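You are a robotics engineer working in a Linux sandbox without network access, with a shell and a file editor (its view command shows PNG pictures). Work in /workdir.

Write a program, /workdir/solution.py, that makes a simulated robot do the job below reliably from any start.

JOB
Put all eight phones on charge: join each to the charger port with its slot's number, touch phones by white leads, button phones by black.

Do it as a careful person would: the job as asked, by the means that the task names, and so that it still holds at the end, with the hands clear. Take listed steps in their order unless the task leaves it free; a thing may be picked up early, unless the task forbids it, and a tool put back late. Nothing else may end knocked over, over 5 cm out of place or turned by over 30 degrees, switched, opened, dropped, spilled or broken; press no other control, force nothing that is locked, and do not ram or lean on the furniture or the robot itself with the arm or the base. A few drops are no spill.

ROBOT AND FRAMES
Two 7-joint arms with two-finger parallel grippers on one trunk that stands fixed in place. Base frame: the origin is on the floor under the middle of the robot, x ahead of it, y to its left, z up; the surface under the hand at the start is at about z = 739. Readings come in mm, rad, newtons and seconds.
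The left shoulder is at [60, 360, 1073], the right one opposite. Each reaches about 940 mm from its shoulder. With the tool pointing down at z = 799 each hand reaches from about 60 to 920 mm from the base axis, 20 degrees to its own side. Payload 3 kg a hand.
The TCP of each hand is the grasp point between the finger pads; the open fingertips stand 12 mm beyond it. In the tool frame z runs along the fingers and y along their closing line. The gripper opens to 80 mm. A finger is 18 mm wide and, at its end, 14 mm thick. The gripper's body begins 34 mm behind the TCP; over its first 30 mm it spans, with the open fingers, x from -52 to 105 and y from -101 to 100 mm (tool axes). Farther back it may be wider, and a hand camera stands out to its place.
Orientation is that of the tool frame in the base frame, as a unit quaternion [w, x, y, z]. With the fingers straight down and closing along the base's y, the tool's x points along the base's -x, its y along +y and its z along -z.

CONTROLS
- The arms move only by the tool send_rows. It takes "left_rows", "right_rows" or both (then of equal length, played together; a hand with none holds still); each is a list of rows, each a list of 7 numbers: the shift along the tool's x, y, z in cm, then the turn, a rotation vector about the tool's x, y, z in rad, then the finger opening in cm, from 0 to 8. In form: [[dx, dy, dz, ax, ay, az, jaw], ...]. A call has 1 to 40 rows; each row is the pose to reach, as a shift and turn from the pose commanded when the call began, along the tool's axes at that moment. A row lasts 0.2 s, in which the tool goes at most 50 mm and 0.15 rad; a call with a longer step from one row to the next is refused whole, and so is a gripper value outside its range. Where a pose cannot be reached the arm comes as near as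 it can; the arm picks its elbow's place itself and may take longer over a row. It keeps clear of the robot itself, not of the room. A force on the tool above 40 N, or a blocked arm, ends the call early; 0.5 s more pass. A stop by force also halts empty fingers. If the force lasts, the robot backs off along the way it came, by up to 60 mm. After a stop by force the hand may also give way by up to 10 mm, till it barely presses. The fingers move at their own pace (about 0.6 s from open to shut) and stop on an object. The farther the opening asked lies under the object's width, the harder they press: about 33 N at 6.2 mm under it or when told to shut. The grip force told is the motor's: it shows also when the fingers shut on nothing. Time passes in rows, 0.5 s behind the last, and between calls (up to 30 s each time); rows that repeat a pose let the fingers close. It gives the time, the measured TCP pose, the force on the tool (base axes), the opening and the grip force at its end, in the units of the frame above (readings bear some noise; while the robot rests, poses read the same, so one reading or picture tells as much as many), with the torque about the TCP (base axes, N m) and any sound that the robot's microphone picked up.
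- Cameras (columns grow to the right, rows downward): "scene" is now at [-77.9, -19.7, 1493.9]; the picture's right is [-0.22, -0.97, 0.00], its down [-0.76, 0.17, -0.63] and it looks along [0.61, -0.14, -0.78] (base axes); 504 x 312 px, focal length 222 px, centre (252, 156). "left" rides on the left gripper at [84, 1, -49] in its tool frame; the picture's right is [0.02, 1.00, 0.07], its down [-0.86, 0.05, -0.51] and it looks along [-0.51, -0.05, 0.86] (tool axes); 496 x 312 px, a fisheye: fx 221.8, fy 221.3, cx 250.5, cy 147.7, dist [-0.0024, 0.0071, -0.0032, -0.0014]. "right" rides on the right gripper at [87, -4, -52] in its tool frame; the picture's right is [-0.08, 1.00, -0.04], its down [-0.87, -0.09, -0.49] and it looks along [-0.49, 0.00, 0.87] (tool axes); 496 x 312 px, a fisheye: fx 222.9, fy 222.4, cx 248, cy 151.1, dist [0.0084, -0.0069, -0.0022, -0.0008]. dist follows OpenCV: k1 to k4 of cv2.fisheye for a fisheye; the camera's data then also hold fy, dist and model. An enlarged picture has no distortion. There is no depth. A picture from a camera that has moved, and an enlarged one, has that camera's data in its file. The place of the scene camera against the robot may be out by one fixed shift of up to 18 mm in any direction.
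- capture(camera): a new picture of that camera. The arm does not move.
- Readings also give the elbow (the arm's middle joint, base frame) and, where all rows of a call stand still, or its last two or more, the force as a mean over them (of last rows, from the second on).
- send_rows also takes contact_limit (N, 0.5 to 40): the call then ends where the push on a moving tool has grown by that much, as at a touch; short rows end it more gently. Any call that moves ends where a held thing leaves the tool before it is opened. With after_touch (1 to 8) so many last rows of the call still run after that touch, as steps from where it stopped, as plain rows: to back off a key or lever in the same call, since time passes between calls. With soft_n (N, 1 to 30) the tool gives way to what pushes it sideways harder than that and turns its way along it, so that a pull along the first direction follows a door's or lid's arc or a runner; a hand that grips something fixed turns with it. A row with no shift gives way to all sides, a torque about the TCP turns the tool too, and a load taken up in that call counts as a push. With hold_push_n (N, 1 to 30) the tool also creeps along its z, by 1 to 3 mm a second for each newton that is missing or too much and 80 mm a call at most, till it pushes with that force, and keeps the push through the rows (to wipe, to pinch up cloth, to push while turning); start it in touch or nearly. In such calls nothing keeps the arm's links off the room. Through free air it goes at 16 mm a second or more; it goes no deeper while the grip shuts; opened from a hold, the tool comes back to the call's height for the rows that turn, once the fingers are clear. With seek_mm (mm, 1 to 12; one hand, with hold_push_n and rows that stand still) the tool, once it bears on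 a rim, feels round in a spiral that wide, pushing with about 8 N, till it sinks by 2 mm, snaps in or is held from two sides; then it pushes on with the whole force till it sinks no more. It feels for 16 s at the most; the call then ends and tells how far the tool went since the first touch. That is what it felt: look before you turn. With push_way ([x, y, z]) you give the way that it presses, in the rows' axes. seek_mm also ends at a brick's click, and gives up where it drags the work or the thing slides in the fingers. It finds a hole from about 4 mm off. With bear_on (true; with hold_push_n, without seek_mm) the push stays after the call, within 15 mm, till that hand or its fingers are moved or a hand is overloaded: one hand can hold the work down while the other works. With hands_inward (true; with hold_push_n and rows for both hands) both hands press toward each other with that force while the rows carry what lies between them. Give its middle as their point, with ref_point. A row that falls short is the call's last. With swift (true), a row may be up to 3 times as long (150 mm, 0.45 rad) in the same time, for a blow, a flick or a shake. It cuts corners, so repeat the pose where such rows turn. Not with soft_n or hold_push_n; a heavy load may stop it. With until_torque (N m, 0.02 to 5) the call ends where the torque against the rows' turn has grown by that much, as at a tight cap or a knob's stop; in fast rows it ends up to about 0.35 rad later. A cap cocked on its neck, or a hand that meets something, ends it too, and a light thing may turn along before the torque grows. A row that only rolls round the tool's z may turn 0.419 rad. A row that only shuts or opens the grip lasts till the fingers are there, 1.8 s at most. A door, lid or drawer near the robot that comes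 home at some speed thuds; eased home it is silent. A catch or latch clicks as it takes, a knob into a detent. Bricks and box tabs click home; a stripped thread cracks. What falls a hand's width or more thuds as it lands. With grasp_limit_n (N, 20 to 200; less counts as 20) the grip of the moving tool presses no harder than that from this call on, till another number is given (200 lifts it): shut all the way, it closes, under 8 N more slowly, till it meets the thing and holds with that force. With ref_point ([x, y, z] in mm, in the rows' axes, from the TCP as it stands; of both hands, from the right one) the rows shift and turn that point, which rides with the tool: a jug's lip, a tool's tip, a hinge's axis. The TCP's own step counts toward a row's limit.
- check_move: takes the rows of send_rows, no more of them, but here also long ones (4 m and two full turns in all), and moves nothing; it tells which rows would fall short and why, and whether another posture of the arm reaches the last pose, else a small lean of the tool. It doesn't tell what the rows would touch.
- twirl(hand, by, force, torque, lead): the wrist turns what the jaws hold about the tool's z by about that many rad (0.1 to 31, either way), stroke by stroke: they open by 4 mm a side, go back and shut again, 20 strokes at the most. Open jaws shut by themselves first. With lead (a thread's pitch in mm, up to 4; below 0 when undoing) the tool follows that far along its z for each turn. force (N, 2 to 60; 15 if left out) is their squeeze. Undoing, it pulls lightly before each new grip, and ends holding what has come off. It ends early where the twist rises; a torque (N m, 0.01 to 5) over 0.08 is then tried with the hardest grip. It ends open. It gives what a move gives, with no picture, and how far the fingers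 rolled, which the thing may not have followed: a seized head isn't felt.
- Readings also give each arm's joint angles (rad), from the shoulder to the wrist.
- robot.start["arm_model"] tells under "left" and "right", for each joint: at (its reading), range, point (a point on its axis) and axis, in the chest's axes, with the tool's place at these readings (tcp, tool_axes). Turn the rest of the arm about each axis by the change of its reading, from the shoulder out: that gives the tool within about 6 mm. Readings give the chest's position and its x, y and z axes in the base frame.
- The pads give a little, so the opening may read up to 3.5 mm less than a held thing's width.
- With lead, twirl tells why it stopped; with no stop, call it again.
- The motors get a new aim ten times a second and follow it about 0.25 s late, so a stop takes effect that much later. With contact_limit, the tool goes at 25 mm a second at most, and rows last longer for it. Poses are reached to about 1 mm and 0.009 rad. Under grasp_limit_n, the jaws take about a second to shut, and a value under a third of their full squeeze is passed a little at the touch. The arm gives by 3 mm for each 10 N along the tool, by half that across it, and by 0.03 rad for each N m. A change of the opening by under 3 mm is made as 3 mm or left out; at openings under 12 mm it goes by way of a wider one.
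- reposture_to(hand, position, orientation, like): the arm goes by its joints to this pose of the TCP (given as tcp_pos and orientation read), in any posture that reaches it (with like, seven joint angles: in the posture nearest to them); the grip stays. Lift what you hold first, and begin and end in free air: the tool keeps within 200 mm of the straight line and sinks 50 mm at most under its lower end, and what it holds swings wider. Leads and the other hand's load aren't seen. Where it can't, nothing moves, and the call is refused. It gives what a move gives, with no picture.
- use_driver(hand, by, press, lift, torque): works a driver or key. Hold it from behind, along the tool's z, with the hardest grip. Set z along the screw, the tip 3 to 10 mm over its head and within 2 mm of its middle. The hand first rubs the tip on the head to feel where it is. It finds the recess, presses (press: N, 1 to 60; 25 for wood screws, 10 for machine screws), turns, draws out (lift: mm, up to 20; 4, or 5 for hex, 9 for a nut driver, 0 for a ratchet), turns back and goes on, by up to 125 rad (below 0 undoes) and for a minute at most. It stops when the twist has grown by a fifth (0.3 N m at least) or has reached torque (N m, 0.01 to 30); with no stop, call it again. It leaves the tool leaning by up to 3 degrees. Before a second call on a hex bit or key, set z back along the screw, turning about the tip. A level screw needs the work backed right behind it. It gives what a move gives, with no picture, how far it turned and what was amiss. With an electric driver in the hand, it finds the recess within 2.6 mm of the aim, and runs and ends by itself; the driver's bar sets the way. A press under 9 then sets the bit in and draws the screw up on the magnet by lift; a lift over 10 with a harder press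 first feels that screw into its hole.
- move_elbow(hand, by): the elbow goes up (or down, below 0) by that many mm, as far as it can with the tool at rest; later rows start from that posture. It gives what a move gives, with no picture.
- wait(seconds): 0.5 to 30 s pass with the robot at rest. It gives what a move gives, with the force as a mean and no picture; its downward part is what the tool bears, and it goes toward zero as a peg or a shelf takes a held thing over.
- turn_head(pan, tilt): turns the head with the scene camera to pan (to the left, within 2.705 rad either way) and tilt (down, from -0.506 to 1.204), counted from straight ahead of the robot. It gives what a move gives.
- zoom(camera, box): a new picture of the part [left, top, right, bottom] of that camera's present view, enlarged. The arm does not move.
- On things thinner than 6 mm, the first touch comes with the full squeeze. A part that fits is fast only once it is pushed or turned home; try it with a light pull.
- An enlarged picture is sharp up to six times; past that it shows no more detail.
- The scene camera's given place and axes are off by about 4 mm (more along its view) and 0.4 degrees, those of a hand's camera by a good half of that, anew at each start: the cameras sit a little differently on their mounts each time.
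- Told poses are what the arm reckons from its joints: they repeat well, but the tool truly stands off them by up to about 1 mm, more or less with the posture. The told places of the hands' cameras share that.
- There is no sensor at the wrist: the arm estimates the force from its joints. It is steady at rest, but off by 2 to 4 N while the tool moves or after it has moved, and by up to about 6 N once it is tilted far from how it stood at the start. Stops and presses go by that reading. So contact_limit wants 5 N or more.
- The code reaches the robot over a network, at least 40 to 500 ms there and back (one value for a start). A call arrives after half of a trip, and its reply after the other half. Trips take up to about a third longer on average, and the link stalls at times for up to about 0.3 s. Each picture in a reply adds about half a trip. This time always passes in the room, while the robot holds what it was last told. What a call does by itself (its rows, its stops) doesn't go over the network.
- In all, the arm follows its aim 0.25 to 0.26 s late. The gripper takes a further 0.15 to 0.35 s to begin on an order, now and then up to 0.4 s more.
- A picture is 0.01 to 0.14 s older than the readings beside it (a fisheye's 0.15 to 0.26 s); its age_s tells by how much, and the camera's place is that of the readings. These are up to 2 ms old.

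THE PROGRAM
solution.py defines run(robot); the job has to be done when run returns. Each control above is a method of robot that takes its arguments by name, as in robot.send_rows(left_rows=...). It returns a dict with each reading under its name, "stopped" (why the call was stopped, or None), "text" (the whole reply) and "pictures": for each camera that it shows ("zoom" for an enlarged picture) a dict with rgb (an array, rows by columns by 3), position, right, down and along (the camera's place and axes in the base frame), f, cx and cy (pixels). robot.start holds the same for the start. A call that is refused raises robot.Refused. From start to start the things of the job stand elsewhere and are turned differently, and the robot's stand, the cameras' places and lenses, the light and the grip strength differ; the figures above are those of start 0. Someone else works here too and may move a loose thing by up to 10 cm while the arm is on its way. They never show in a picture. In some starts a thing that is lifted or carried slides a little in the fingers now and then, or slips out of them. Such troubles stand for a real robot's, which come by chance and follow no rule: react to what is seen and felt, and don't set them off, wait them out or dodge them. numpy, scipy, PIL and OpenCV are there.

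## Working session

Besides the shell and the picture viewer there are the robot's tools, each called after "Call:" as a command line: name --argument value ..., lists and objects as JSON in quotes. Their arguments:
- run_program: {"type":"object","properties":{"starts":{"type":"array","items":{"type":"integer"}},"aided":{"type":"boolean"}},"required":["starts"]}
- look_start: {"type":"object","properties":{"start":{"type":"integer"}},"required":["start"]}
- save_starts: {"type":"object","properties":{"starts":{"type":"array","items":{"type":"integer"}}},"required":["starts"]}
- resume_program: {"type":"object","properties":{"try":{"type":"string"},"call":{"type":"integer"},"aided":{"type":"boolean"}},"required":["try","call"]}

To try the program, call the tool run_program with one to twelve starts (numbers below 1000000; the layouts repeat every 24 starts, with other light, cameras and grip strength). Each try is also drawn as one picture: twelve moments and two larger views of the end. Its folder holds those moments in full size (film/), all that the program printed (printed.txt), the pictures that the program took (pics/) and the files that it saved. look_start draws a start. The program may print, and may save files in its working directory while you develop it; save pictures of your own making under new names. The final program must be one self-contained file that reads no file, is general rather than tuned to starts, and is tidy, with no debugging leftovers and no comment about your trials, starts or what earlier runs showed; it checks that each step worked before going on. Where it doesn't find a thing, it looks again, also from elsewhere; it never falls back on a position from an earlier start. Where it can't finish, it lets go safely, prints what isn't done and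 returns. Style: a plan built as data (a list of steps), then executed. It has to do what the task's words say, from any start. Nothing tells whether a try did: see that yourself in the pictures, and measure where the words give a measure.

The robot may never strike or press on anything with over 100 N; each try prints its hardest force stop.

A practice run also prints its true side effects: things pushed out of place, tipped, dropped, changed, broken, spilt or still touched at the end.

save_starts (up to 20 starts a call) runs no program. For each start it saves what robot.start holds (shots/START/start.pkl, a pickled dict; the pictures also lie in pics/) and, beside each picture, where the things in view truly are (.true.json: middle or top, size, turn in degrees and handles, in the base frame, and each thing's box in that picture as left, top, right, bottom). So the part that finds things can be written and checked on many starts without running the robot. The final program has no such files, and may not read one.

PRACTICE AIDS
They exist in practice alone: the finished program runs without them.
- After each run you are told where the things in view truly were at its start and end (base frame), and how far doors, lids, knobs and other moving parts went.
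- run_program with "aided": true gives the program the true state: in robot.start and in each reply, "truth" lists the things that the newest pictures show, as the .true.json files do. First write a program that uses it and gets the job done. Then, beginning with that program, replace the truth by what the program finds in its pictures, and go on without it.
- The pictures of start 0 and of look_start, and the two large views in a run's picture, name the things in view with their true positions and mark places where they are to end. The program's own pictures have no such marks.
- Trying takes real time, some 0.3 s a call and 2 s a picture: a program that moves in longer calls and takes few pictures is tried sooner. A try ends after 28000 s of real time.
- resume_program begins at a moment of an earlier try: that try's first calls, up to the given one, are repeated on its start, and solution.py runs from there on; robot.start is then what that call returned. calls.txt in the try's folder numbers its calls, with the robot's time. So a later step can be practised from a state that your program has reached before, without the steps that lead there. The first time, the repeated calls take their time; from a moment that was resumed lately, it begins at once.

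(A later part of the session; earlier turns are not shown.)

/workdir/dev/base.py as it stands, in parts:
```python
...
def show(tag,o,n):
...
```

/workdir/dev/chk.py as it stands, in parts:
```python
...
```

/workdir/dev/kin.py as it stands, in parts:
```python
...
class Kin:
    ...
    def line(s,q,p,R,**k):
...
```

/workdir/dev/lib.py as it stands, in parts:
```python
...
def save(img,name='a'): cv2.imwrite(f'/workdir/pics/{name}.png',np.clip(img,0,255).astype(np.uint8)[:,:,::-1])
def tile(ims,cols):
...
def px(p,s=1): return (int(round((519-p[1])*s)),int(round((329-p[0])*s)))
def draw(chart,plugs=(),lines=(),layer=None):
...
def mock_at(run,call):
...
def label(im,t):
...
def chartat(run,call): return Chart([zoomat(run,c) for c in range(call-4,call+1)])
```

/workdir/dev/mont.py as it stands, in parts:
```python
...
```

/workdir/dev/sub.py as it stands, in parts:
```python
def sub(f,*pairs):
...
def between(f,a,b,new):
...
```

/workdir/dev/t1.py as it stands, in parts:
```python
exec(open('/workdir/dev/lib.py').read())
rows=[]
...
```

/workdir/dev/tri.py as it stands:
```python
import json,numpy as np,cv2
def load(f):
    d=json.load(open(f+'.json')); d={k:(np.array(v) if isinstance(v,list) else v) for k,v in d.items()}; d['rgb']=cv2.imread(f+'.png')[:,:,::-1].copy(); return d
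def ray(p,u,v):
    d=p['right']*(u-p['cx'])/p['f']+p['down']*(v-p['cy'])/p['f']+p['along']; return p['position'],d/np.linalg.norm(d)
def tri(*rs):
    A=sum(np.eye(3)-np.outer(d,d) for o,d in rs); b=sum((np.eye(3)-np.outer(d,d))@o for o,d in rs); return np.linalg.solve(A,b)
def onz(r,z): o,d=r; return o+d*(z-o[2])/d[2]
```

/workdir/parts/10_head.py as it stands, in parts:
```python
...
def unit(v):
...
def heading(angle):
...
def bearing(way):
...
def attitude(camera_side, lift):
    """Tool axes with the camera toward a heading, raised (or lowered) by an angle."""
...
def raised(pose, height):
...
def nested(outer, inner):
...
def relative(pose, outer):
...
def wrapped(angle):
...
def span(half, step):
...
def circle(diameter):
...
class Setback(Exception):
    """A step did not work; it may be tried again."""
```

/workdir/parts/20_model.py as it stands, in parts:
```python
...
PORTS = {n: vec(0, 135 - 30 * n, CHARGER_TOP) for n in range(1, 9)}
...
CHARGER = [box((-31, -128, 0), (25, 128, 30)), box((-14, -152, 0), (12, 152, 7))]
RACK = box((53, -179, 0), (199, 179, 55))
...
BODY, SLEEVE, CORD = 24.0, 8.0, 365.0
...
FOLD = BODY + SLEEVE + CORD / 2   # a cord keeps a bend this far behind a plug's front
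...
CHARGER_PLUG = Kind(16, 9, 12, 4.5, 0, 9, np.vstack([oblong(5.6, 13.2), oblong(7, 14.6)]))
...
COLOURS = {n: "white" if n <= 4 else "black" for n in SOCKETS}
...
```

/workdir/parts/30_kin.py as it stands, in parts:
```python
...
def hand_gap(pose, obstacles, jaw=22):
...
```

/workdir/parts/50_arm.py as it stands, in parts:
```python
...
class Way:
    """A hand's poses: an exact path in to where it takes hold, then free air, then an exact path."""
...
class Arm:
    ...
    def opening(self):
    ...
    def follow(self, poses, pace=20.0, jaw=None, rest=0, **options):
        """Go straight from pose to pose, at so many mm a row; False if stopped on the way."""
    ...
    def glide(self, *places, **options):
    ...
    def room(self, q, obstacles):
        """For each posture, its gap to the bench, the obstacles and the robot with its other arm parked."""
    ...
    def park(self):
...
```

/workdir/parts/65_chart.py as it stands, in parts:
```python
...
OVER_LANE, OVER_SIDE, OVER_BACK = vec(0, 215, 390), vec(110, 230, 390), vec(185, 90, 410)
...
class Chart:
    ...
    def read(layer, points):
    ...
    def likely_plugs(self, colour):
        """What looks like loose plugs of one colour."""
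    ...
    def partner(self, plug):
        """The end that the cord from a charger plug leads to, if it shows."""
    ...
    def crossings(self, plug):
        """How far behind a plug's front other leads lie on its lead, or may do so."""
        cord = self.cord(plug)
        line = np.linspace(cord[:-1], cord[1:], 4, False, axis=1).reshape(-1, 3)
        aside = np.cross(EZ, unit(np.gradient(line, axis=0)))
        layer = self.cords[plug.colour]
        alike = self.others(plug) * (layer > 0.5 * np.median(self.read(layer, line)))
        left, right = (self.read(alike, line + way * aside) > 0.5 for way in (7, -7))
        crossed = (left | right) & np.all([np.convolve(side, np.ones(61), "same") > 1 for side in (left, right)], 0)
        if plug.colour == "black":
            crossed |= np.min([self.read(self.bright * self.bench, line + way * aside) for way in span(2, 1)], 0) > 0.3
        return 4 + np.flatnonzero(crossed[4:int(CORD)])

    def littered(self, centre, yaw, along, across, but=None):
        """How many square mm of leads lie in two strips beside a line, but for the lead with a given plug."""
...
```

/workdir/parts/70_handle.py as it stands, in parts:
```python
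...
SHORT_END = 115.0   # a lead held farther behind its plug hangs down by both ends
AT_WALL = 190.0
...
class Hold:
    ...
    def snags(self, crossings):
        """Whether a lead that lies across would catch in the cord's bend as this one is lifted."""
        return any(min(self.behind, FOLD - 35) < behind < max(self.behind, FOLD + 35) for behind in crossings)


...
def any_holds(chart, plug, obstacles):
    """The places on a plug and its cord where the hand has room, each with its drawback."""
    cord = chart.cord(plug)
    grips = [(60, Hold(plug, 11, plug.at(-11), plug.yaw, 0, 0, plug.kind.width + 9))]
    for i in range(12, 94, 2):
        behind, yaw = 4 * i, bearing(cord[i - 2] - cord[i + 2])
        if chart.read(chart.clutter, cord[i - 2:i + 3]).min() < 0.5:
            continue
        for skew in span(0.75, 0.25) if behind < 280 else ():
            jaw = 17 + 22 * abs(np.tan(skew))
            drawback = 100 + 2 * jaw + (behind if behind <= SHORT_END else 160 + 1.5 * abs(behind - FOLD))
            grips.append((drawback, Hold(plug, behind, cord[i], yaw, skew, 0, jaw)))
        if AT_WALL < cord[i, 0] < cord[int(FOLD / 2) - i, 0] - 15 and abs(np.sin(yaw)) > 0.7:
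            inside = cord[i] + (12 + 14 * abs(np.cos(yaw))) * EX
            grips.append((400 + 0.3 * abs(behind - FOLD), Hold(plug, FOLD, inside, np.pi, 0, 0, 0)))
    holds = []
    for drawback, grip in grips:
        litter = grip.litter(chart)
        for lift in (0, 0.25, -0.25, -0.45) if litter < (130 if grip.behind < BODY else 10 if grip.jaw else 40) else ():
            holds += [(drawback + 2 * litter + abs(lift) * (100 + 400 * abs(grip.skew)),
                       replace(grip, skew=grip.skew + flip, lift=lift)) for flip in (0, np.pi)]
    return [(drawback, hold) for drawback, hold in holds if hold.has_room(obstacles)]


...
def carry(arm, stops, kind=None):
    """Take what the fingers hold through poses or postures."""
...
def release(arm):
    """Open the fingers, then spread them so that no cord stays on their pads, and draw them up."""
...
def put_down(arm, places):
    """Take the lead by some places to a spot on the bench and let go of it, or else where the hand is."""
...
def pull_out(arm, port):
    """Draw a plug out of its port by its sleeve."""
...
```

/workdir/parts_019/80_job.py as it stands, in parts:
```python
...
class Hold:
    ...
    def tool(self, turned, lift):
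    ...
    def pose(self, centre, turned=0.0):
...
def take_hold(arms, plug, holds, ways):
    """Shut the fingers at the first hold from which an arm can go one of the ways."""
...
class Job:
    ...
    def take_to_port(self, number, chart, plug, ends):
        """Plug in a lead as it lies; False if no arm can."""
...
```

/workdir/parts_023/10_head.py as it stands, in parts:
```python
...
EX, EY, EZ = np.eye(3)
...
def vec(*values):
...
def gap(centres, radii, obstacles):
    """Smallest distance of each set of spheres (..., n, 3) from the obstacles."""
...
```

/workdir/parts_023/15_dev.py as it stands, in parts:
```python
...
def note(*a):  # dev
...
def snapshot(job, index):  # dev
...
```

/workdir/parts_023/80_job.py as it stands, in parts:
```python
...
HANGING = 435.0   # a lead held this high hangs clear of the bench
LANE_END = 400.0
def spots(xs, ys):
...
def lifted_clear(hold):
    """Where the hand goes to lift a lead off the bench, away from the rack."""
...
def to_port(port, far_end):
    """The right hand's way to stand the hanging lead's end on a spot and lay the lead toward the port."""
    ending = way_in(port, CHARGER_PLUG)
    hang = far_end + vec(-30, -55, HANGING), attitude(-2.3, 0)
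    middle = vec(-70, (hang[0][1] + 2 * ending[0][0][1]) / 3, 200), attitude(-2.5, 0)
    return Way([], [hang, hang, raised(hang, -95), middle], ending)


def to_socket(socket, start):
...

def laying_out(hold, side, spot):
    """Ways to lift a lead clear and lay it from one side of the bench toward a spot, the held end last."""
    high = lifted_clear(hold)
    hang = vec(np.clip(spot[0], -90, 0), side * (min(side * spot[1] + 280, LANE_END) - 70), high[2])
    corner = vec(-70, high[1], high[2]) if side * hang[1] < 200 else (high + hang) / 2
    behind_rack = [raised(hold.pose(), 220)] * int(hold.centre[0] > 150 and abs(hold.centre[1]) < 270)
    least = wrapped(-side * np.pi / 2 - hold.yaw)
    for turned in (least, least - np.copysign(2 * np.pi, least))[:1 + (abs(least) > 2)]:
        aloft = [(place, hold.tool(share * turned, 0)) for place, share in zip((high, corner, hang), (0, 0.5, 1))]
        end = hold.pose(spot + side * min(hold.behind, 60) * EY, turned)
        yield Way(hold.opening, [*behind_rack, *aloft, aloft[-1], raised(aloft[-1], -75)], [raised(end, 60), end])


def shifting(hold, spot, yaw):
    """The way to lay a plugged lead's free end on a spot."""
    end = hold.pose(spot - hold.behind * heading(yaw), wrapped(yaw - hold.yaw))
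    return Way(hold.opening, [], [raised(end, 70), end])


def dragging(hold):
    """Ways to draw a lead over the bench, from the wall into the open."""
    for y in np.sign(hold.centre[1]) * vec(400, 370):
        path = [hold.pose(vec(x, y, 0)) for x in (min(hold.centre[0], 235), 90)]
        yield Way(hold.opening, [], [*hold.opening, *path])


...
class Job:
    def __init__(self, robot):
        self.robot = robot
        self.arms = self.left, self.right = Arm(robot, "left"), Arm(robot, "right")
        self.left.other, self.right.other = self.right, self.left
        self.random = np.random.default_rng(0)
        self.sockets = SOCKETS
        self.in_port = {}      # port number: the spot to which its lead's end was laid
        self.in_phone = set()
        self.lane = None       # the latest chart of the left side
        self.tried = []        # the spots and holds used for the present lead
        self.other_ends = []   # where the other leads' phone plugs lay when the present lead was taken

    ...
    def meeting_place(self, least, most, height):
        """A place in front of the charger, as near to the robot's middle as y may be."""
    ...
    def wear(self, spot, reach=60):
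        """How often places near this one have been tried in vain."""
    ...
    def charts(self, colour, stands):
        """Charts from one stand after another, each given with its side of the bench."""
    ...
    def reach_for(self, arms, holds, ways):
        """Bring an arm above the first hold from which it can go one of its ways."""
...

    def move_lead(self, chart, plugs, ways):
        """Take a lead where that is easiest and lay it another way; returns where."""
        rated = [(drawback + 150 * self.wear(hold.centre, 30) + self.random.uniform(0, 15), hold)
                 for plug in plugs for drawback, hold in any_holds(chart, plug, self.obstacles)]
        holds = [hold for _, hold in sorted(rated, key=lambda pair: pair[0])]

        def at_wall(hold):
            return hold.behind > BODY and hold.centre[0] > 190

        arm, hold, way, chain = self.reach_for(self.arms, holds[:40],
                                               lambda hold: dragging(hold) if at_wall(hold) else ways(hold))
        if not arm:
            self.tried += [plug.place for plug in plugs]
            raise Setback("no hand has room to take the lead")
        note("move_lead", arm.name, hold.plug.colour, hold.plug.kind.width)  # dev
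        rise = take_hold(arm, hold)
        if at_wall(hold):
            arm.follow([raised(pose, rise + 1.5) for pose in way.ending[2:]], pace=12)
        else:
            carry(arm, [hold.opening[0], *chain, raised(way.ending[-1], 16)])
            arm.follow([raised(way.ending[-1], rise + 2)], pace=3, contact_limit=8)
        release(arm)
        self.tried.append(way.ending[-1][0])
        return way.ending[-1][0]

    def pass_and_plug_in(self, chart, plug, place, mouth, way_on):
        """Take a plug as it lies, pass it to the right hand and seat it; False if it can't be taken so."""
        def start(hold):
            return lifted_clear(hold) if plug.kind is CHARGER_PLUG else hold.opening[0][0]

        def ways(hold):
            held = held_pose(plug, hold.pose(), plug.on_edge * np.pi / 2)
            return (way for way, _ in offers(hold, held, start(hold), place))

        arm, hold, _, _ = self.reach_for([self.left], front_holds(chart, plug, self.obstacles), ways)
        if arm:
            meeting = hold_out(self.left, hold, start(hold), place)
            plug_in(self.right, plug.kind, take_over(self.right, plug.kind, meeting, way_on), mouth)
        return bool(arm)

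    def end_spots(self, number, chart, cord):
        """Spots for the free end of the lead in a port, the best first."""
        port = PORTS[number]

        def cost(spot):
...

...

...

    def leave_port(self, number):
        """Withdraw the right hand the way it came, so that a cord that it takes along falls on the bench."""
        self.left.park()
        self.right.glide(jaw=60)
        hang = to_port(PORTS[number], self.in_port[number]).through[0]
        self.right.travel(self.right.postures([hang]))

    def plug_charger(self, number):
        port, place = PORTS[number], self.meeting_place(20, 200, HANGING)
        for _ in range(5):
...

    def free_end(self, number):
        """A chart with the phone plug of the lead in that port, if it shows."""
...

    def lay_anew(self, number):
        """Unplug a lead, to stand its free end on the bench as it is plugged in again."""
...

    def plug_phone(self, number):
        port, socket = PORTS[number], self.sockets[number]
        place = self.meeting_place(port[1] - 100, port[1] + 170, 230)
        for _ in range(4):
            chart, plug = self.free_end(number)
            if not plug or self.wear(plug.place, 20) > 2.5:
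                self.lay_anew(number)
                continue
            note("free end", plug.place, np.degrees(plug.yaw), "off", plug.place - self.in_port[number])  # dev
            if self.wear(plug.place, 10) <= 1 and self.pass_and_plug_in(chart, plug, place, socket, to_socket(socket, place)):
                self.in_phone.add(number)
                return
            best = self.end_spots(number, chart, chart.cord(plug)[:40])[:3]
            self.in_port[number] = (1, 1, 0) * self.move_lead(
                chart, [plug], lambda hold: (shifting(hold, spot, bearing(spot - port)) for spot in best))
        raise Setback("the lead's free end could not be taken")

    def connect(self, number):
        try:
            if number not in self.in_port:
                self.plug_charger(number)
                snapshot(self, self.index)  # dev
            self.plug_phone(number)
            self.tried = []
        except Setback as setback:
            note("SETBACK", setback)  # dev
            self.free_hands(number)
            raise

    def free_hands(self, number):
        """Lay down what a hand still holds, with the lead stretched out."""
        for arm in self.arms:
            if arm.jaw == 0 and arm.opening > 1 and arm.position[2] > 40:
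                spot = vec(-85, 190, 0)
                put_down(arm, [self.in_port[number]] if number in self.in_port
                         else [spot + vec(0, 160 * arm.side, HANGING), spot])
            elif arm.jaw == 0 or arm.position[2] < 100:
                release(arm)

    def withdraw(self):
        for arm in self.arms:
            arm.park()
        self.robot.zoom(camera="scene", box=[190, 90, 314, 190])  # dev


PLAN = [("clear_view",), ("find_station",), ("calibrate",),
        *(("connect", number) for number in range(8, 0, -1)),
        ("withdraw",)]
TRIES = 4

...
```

```bash
cd /workdir && cat > /tmp/e3.py <<'E'
exec(open('/workdir/dev/sub.py').read())
sub('80_job.py',"hang = far_end + vec(-30, -55, HANGING)","hang = far_end + vec(-40, 35, HANGING)",
"to stand the hanging lead's end on a spot and lay the lead toward the port.","to set the hanging lead's end down by a spot and lay the lead toward the port.",
"        self.other_ends = []   # where","        self.laid = None       # where a plug was last laid, on top of all others\n        self.other_ends = []   # where")
between('80_job.py','def laying_out(','def shifting','''def laying_out(hold, side, spot):
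    """Ways to lift a lead clear and lay it along the bench, with its plug on a spot and its cord toward one side."""
    high = lifted_clear(hold)
    if hold.behind > SHORT_END:
        yaw, hang, last = hold.plug.yaw, spot + vec(0, 15 * side, high[2]), spot + 140 * side * EY
    else:
        yaw, last = hold.yaw, spot + side * min(hold.behind, 60) * EY
        hang = vec(np.clip(spot[0], -90, 0), side * (min(side * spot[1] + 280, LANE_END) - 70), high[2])
    corner = vec(-70, high[1], high[2]) if side * hang[1] < 200 else (high + hang) / 2
    behind_rack = [raised(hold.pose(), 220)] * int(hold.centre[0] > 150 and abs(hold.centre[1]) < 270)
    least = wrapped(-side * np.pi / 2 - yaw)
    for turned in (least, least - np.copysign(2 * np.pi, least))[:1 + (abs(least) > 2)]:
        aloft = [(place, hold.tool(share * turned, 0)) for place, share in zip((high, corner, hang), (0, 0.5, 1))]
        end = hold.pose(last, turned)
        yield Way(hold.opening, [*behind_rack, *aloft, aloft[-1], raised(aloft[-1], -75)], [raised(end, 60), end])


''')
between('80_job.py','def dragging(','# ----','''def along_bench(hold, places, height):
    path = [raised(hold.pose(place), height) for place in (hold.centre, *places)]
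    return Way(hold.opening, [], [*hold.opening, *path], drags=True)


def dragging(hold):
    """Ways to draw a lead over the bench, from the wall into the open."""
    for y in np.sign(hold.centre[1]) * vec(400, 370):
        places = [vec(x, y, 0) for x in (min(hold.centre[0], 235), 150 - 0.7 * hold.behind)]
        yield along_bench(hold, places, 1.5 if hold.jaw else 0)


def sliding(hold, chart):
    """Ways to slide a lead out from under others, to where the bench is clearest."""
    cord, others = chart.cord(hold.plug), cv2.GaussianBlur(chart.others(hold.plug), (0, 0), 10)
    weights = 1 + 2 * (np.abs(4 * np.arange(len(cord)) - FOLD) < 50)

    def cost(shift):
        there = cord + shift
        astray = ((there[:, 0] > AT_WALL) | (there[:, 0] < -150) | (np.abs(there[:, 1]) > 430)
                  | (gap(there[:, None], 0, [*CHARGER, RACK]) < 10))
        return weights @ (10 * chart.read(others, there) + astray) + np.linalg.norm(shift) / 20

    shifts = [length * heading(angle) for length in (70, 120) for angle in np.arange(12) * np.pi / 6]
    return [along_bench(hold, [hold.centre + shift], 10) for shift in sorted(shifts, key=cost)]


''')
between('80_job.py','    def move_lead(','    def pass_and_plug_in','''    def crossings(self, chart, plug):
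        """Where other leads may lie on a loose one; none count once it has been moved three times."""
        if self.laid is not None:
            nearest = min(chart.chargers + chart.ends, key=lambda other: np.linalg.norm(other.place - self.laid))
            if np.linalg.norm(plug.place - self.laid) < min(120, 50 + np.linalg.norm(nearest.place - self.laid)):
                return []
        found = chart.crossings(plug) if len(self.tried) < 6 else []  # dev
        if len(found): note("CROSSED", plug.place, found[0], found[-1])  # dev
        return chart.crossings(plug) if len(self.tried) < 6 else []

    def move_lead(self, chart, crossings, laying):
        """Take the lead of one of the plugs, each given with its crossings, and lay it elsewhere; returns where."""
        def snags(hold):
            return hold.snags(crossings[hold.plug])

        def ways(hold):
            if hold.behind > BODY and hold.centre[0] > AT_WALL:
                return dragging(hold)
            return sliding(hold, chart) if snags(hold) else laying(hold)

        rated = [(drawback + snags(hold) * (250 + 1.5 * abs(hold.behind - FOLD))
                  + 150 * self.wear(hold.centre, 30) + self.random.uniform(0, 15), hold)
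                 for plug in crossings for drawback, hold in any_holds(chart, plug, self.obstacles)]
        holds = [hold for _, hold in sorted(rated, key=lambda pair: pair[0])]
        arm, hold, way, chain = self.reach_for(self.arms, holds[:20] + holds[20:100:4], ways)
        if not arm:
            note("NOROOM", len(holds))  # dev
            return None
        note("move_lead", arm.name, hold.plug.colour, hold.plug.kind.width, "drag" * way.drags, "rake" * (not hold.jaw))  # dev
        rise = take_hold(arm, hold)
        if way.drags:
            arm.follow([raised(pose, rise) for pose in way.ending[2:]], pace=12)
        else:
            carry(arm, [hold.opening[0], *chain, raised(way.ending[-1], 16)])
            arm.follow([raised(way.ending[-1], rise + 2)], pace=3, contact_limit=8)
        release(arm)
        place = nested(way.ending[-1], relative(hold.plug.pose, hold.pose()))[0] * (1, 1, 0)
        self.laid = None if way.drags else place
        self.tried.append(way.ending[-1][0])
        return place

''')
between('80_job.py','    def end_spots(','    def leave_port','''    def end_spots(self, number, chart, plug, farthest):
        """Spots for the free end of the lead with this plug, up to so far beside a port, the best first."""
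        port = PORTS[number]

        def cost(spot):
            nearer = farthest - (spot - port)[1]
            confusion = sum(np.linalg.norm(spot - other) < 55 for other in self.other_ends)
            crowding = chart.littered(spot, np.pi / 2, (-40, 50), (0.5, 45), plug)
            return nearer / 150 + abs(spot[0] + 80 + nearer / 4) / 70 + confusion + crowding / 400 + self.wear(spot)

        return sorted(spots([-110, -95, -80, -55], port[1] + np.arange(farthest, 69, -26)), key=cost)

    def loose_plugs(self, colour):
        """Charts with plugs of loose leads, charger plugs if any show. The left side is cleared first."""
        def hopeful(plugs):
            return sorted((plug for plug in plugs if self.wear(plug.place, 20) < 2), key=lambda plug: plug.place[0])

        stands = [OVER_SIDE if colour == "white" and not self.tried else OVER_LANE, OVER_BACK, OVER_SIDE]
        for chart in self.charts(colour, [(side, stand) for stand in stands for side in (1, -1)]):
            self.lane = chart if chart.side > 0 else self.lane
            if hopeful(chart.ends) and not hopeful(chart.chargers):
                others = self.charts(colour, [(chart.side, OVER_BACK)])
                chart = next((other for other in others if hopeful(other.chargers)), chart)
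            for plugs in filter(None, (hopeful(chart.chargers), hopeful(chart.ends))):
                yield chart, plugs

    def lay_ready(self, chart, crossings):
        """Move one of the leads to where the left hand can take its plug; False if no hand has room."""
        first = next(iter(crossings))
        side = 1 if first.place[1] > -60 else -1

        def cost(spot):
            hands = [(spot + vec(0, -15, 12), attitude(np.pi / 2 + spring, 0)) for spring in (-0.6, 0, 0.6)]
            cramped = sum(hand_gap(hand, self.obstacles) < 20 for hand in hands)
            return (cramped / 2 + abs(spot[1] - 190) / 400 + abs(spot[0] + 80) / 100 + self.wear(spot)
                    + (self.lane or chart).littered(spot, np.pi / 2, (-35, 36), (0.5, 40), first) / 300)

        best = sorted(spots([-115, -85], [30, 90, 150, 210]) + spots([-50, 0][:1 + side], [215]), key=cost)[:3]
        return self.move_lead(
            chart, crossings, lambda hold: (way for spot in best for way in laying_out(hold, side, spot))) is not None

''')
between('80_job.py','    def plug_charger(','    def free_end','''    def take_to_port(self, number, chart, plug):
        """Plug a loose lead into a port; False if its plug can't be taken as it lies."""
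        port, own_end = PORTS[number], chart.partner(plug)
        self.other_ends = [end.place for end in chart.ends if end is not own_end]
        far_end = self.end_spots(number, chart, plug, 200)[0]
        note("far end", far_end)  # dev
        if self.pass_and_plug_in(chart, plug, self.meeting_place(20, 200, HANGING), port, to_port(port, far_end)):
            self.in_port[number], self.tried, self.laid = far_end, [], None
            self.leave_port(number)
        return number in self.in_port

    def plug_charger(self, number):
        for _ in range(5):
            for chart, plugs in self.loose_plugs(COLOURS[number]):
                crossings = {plug: self.crossings(chart, plug) for plug in plugs}
                ready = [plug for plug in plugs if plug.kind is CHARGER_PLUG and chart.side > 0
                         and self.wear(plug.place, 10) <= 1 and min(crossings[plug], default=CORD) > FOLD + 35]
                if any(self.take_to_port(number, chart, plug) for plug in ready):
                    return
                if self.lay_ready(chart, crossings):
                    break
            else:
                break
        raise Setback(f"no {COLOURS[number]} lead could be laid ready")

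''')
between('80_job.py','    def lay_anew(','    def free_hands','''    def plug_phone(self, number):
        port, socket = PORTS[number], self.sockets[number]
        place = self.meeting_place(port[1] - 100, port[1] + 170, 230)
        for _ in range(4):
            chart, plug = self.free_end(number)
            if not plug or self.wear(plug.place, 20) > 2.5:
                break
            note("free end", plug.place, np.degrees(plug.yaw), "off", plug.place - self.in_port[number])  # dev
            if (self.wear(plug.place, 10) <= 1
                    and self.pass_and_plug_in(chart, plug, place, socket, to_socket(socket, place))):
                return self.in_phone.add(number)
            best = self.end_spots(number, chart, plug, 278)[:3]
            laid = self.move_lead(chart, {plug: []},
                                  lambda hold: (shifting(hold, spot, bearing(spot - port)) for spot in best))
            if laid is None:
                break
            self.in_port[number] = laid
        pull_out(self.right, port)
        raise Setback("the lead's free end could not be taken")

    def connect(self, number):
        try:
            if number not in self.in_port:
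                self.plug_charger(number)
                snapshot(self, self.index)  # dev
            self.plug_phone(number)
            self.tried, self.laid = [], None
        except Setback as setback:
            note("SETBACK", setback)  # dev
            if "pop" in self.left.heard + self.right.heard:
                self.in_port.pop(number, None)
            self.left.heard = self.right.heard = ""
            self.free_hands(number)
            raise

''')
between('80_job.py','    def free_hands(','PLAN =','''    def free_hands(self, number):
        """Lay down what a hand still holds, with the lead stretched out."""
        for arm in self.arms:
            if arm.jaw == 0 and arm.opening > 0.4 and arm.position[2] > 40:
                spot = vec(-85, 150, 0)
                with suppress(Setback):
                    put_down(arm, [self.in_port[number]] if number in self.in_port
                             else [spot + vec(0, 200 * arm.side, HANGING), spot])
            elif arm.jaw == 0 or arm.position[2] < 100:
                release(arm)

    def withdraw(self):
        for arm in self.arms:
            arm.park()
        self.robot.zoom(camera="scene", box=[190, 90, 314, 190])  # dev


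''')
sub('80_job.py',"TRIES = 4","TRIES = 6","        self.right.glide(jaw=60)\n","")
E
python /tmp/e3.py; python dev/mk.py; python dev/chk.py
cat > dev/t_cross.py <<'E'
"""t_cross.py RUN start:call:colour ...: crossings and first holds on saved charts"""
exec(open('/workdir/dev/lib.py').read())
ims=[]
for a in sys.argv[2:]:
    s,c,col=a.split(':'); run=f'{sys.argv[1]}_start{s}'; col={'b':'black','w':'white'}[col]
    ch=chartat(run,int(c)); job=mock_at(run,int(c)); job.laid=None; job.tried=[]
    plugs=[p for p in ch.likely_plugs(col) if p.likeness>.8]
    ch.chargers=[p for p in plugs if p.kind is CHARGER_PLUG]; ch.ends=[p for p in plugs if p.kind is not CHARGER_PLUG]
    cr={p:ch.crossings(p) for p in ch.chargers or ch.ends}
    im=draw(ch,plugs,[ch.cord(p)[::2] for p in cr])
    for p in cr:
        for b in cr[p]: cv2.circle(im,px(ch.cord(p)[b//4]),4,(255,0,255),1)
    class Done(Exception): pass
    real=job.reach_for
    def rf(arms,holds,ways):
        t=time.time(); arm,h,way,chain=real(arms,holds,ways)
        print(a,len(holds),arm and (arm.name,holds.index(h) if 0 else [x is h for x in holds].index(True),h.behind,round(h.skew,2),h.lift,round(h.jaw),way.drags),round(time.time()-t,1))
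        if arm:
            cv2.circle(im,px(h.centre),7,(0,0,255),2); pts=[h.centre]+[p[0] for p in way.ending]
            for u,v in zip(pts,pts[1:]): cv2.line(im,px(u),px(v),(0,0,255),1)
        raise Done
    job.reach_for=rf; note=lambda *a:None
    try: cr and job.lay_ready(ch,cr)
    except Done: pass
    im=im[10:540,50:600] if ch.side>0 else im[10:540,440:990]
    ims.append(label(cv2.resize(255*(im/255.)**.7,None,fx=.8,fy=.8,interpolation=cv2.INTER_AREA),a))
save(tile(ims,3))
E
python dev/t_cross.py 023 0:380:b 13:566:b 12:399:b 2:1908:w 6:1738:w 8:1182:w 10:1402:w 5:1160:w 0:961:w
```

```text
undefined set() unused {None, '__getattr__', 'connect', 'clear_view', '__init__', '_', 'time'}
0:380:b 40 ('right', 7, 11, 3.14, -0.45, 25, False) 15.8
13:566:b 40 ('right', 0, 72, np.float64(3.14), 0, 17, False) 1.0
12:399:b 40 ('left', 0, 56, np.float64(3.14), 0, 17, False) 1.1
2:1908:w 4 ('right', 0, 214.5, 0, -0.45, 0, True) 1.7
6:1738:w 26 ('right', 0, 208, np.float64(0.0), -0.25, 17, True) 0.5
8:1182:w 9 ('right', 0, 214.5, 0, -0.45, 0, True) 1.1
10:1402:w 6 ('left', 0, 214.5, 0, -0.45, 0, True) 0.7
5:1160:w 24 ('left', 0, 232, np.float64(2.89), -0.45, 23, True) 1.1
0:961:w 35 ('left', 0, 224, np.float64(3.14), -0.45, 17, True) 1.9
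```

View /workdir/pics/a.png

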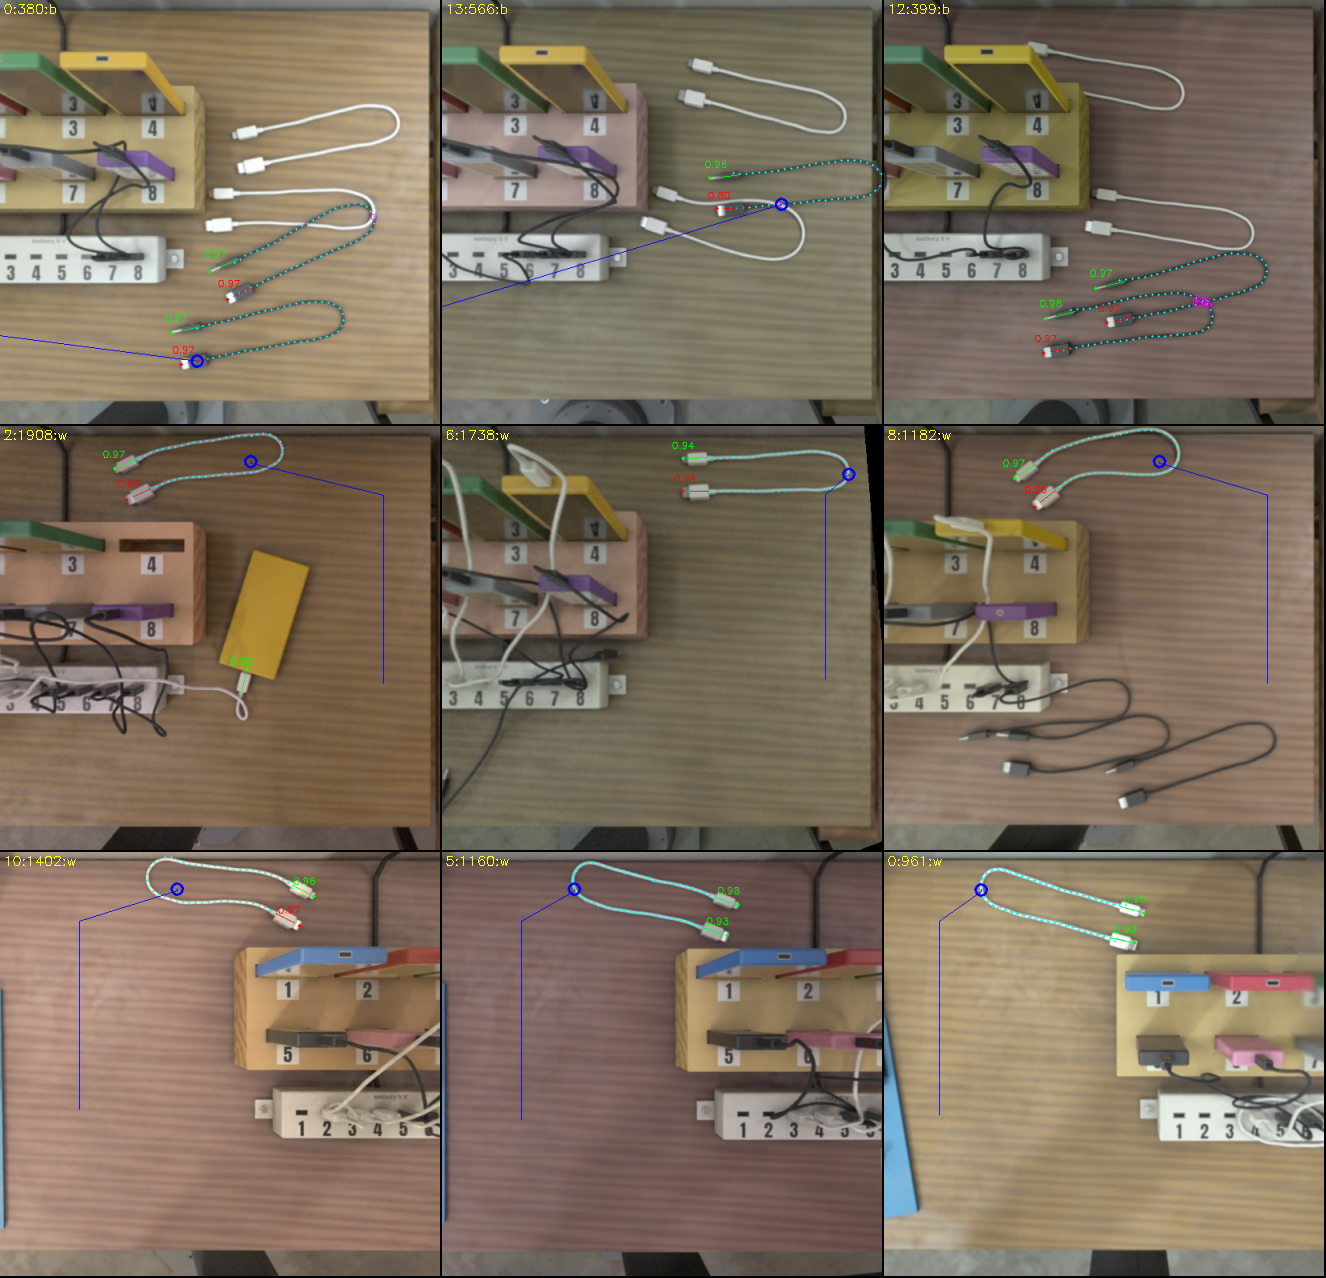

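```bash
cd /workdir && cat > /tmp/t.py <<'E'
exec(open('/workdir/dev/lib.py').read())
ims=[]
for s,c,ctr in ((0,380,(55,-345)),(13,566,(65,-330))):
    ch=chartat(f'023_start{s}',c)
    x,y=px(ctr)
    for im in (ch.image,np.dstack([ch.bright*200,ch.clutter*100,ch.cords['black']*400])):
        ims.append(cv2.resize(np.ascontiguousarray(im[::-1,::-1][y-40:y+40,x-75:x+75]).astype(np.float32),None,fx=4,fy=4,interpolation=cv2.INTER_CUBIC))
    for p in ch.likely_plugs('black'):
        if p.kind is CHARGER_PLUG and p.likeness>.8:
            cord=ch.cord(p); line=np.linspace(cord[:-1], cord[1:], 4, False, axis=1).reshape(-1, 3); aside=np.cross(EZ, unit(np.gradient(line, axis=0)))
            m=np.min([ch.read(ch.bright, line + way * aside) for way in span(2, 1)],0); M=np.max([ch.read(ch.bright, line + way * aside) for way in span(4, 1)],0)
            print(s,p.place,[(i,round(float(m[i]),2)) for i in np.flatnonzero(M>.45)[::3]])
save(tile(ims,2))
E
python /tmp/t.py
```

```text
0 [ -50.76 -212.81    4.5 ] [(np.int64(0), 0.69), (np.int64(204), -0.55), (np.int64(207), -0.2), (np.int64(210), 0.42), (np.int64(213), -0.69), (np.int64(216), -0.69), (np.int64(298), -0.52), (np.int64(301), -0.51), (np.int64(304), -0.48), (np.int64(310), -0.44), (np.int64(313), -0.49), (np.int64(316), -0.57)]
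0 [-134.24 -156.06    4.5 ] [(np.int64(0), 0.48)]
13 [  59.08 -273.06    4.5 ] [(np.int64(0), 0.39), (np.int64(53), -0.62), (np.int64(56), -0.56), (np.int64(59), -0.47), (np.int64(62), -0.44), (np.int64(65), -0.18), (np.int64(68), 0.42), (np.int64(71), -0.02), (np.int64(74), -0.29), (np.int64(77), -0.55), (np.int64(80), -0.69)]
```

View /workdir/pics/a.png

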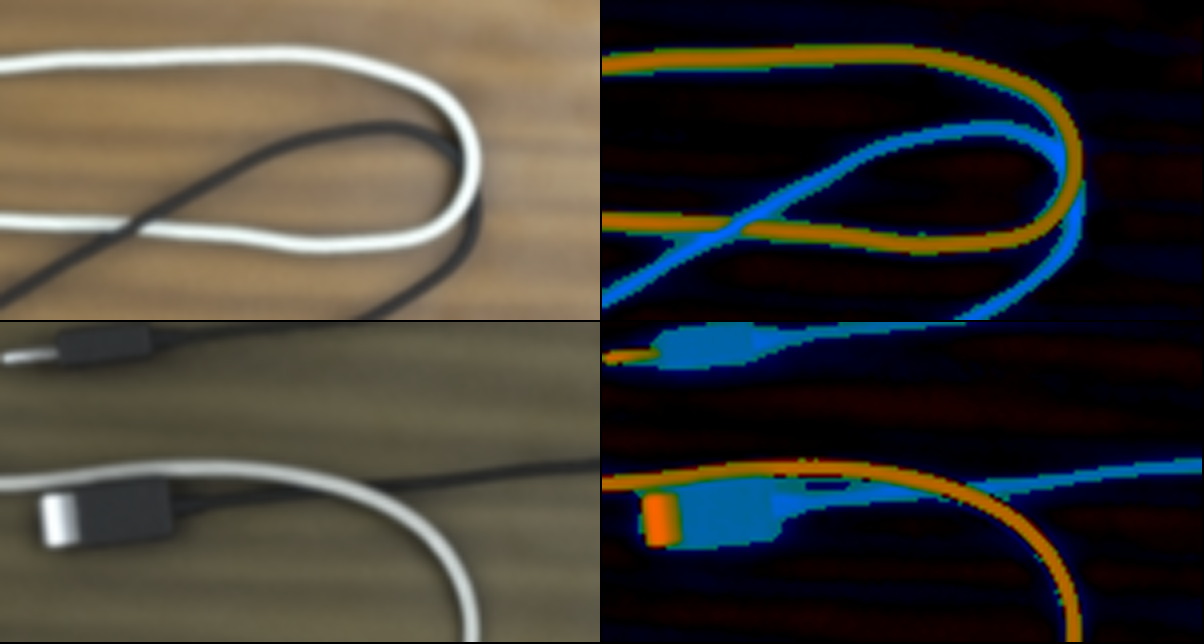

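```bash
cd /workdir && cat > /tmp/e4.py <<'E'
exec(open('/workdir/dev/sub.py').read())
sub('65_chart.py','''            crossed |= np.min([self.read(self.bright * self.bench, line + way * aside) for way in span(2, 1)], 0) > 0.3
''','''            section = self.read(self.bright * self.bench, line + span(2, 1)[:, None, None] * aside)
            crossed |= (section.max(0) > 0.45) & (section.min(0) > 0.2 * np.median(section.min(0)))
''')
sub('70_handle.py',"any(min(self.behind, FOLD - 35) < behind < max(self.behind, FOLD + 35) for behind in crossings)","any(min(self.behind, FOLD) - 35 < behind < max(self.behind, FOLD) + 35 for behind in crossings)",
'''        for skew in span(0.75, 0.25) if behind < 280 else ():
''','''        alone = chart.littered(cord[i], yaw, (-14, 15), (0.5, 9), plug) < 12
        for skew in span(0.75, 0.25) if alone and behind < 280 else ():
''')
sub('80_job.py',"sliding(hold, chart) if snags(hold) else laying(hold)","sliding(hold, chart) if snags(hold) and len(self.tried) < 3 else laying(hold)",
"self.laid = None if way.drags else place","self.laid = None if way.drags or snags(hold) else place",
"none count once it has been moved three times","none count once it has been moved four times",
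"found = chart.crossings(plug) if len(self.tried) < 6","found = chart.crossings(plug) if len(self.tried) < 8",
"return chart.crossings(plug) if len(self.tried) < 6","return chart.crossings(plug) if len(self.tried) < 8")
E
python /tmp/e4.py; sed -i 's/if p.likeness>.8\]/if p.likeness>.78 and p.place[1]*ch.side>60 and p.place[0]>-125-30*(s!="0")]/' dev/t_cross.py; python dev/t_cross.py 023 0:380:b 13:566:b 12:399:b
```

```text
0:380:b 40 ('right', 0, 11, 3.14, 0, 25, True) 1.1
13:566:b 40 ('right', 0, 112, np.float64(3.14), 0, 17, False) 0.9
12:399:b 40 ('right', 0, 216, np.float64(3.14), 0, 17, False) 0.9
```

View /workdir/pics/a.png

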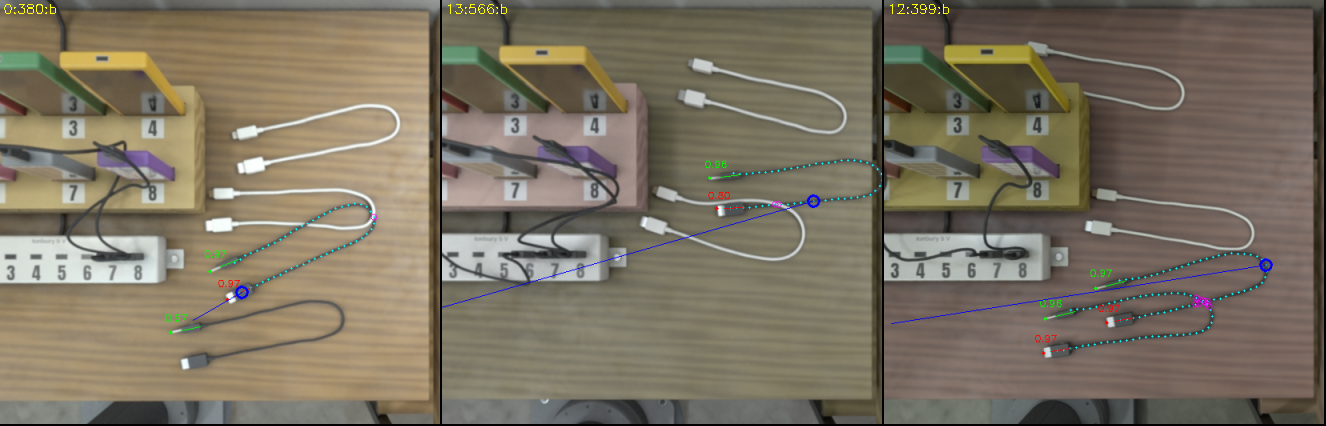

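```bash
cd /workdir && cat > /tmp/e5.py <<'E'
exec(open('/workdir/dev/sub.py').read())
sub('80_job.py','''            self.tried, self.laid = [], None
        except''','''            self.tried, self.laid = [], None
            self.robot.zoom(camera="scene", box=[170, 80, 334, 200])  # dev
        except''')
E
python /tmp/e5.py; python dev/mk.py; python dev/chk.py; cp -r parts parts_024
```

```text
undefined set() unused {None, '__init__', 'time', '__getattr__', '_', 'clear_view', 'connect'}
```

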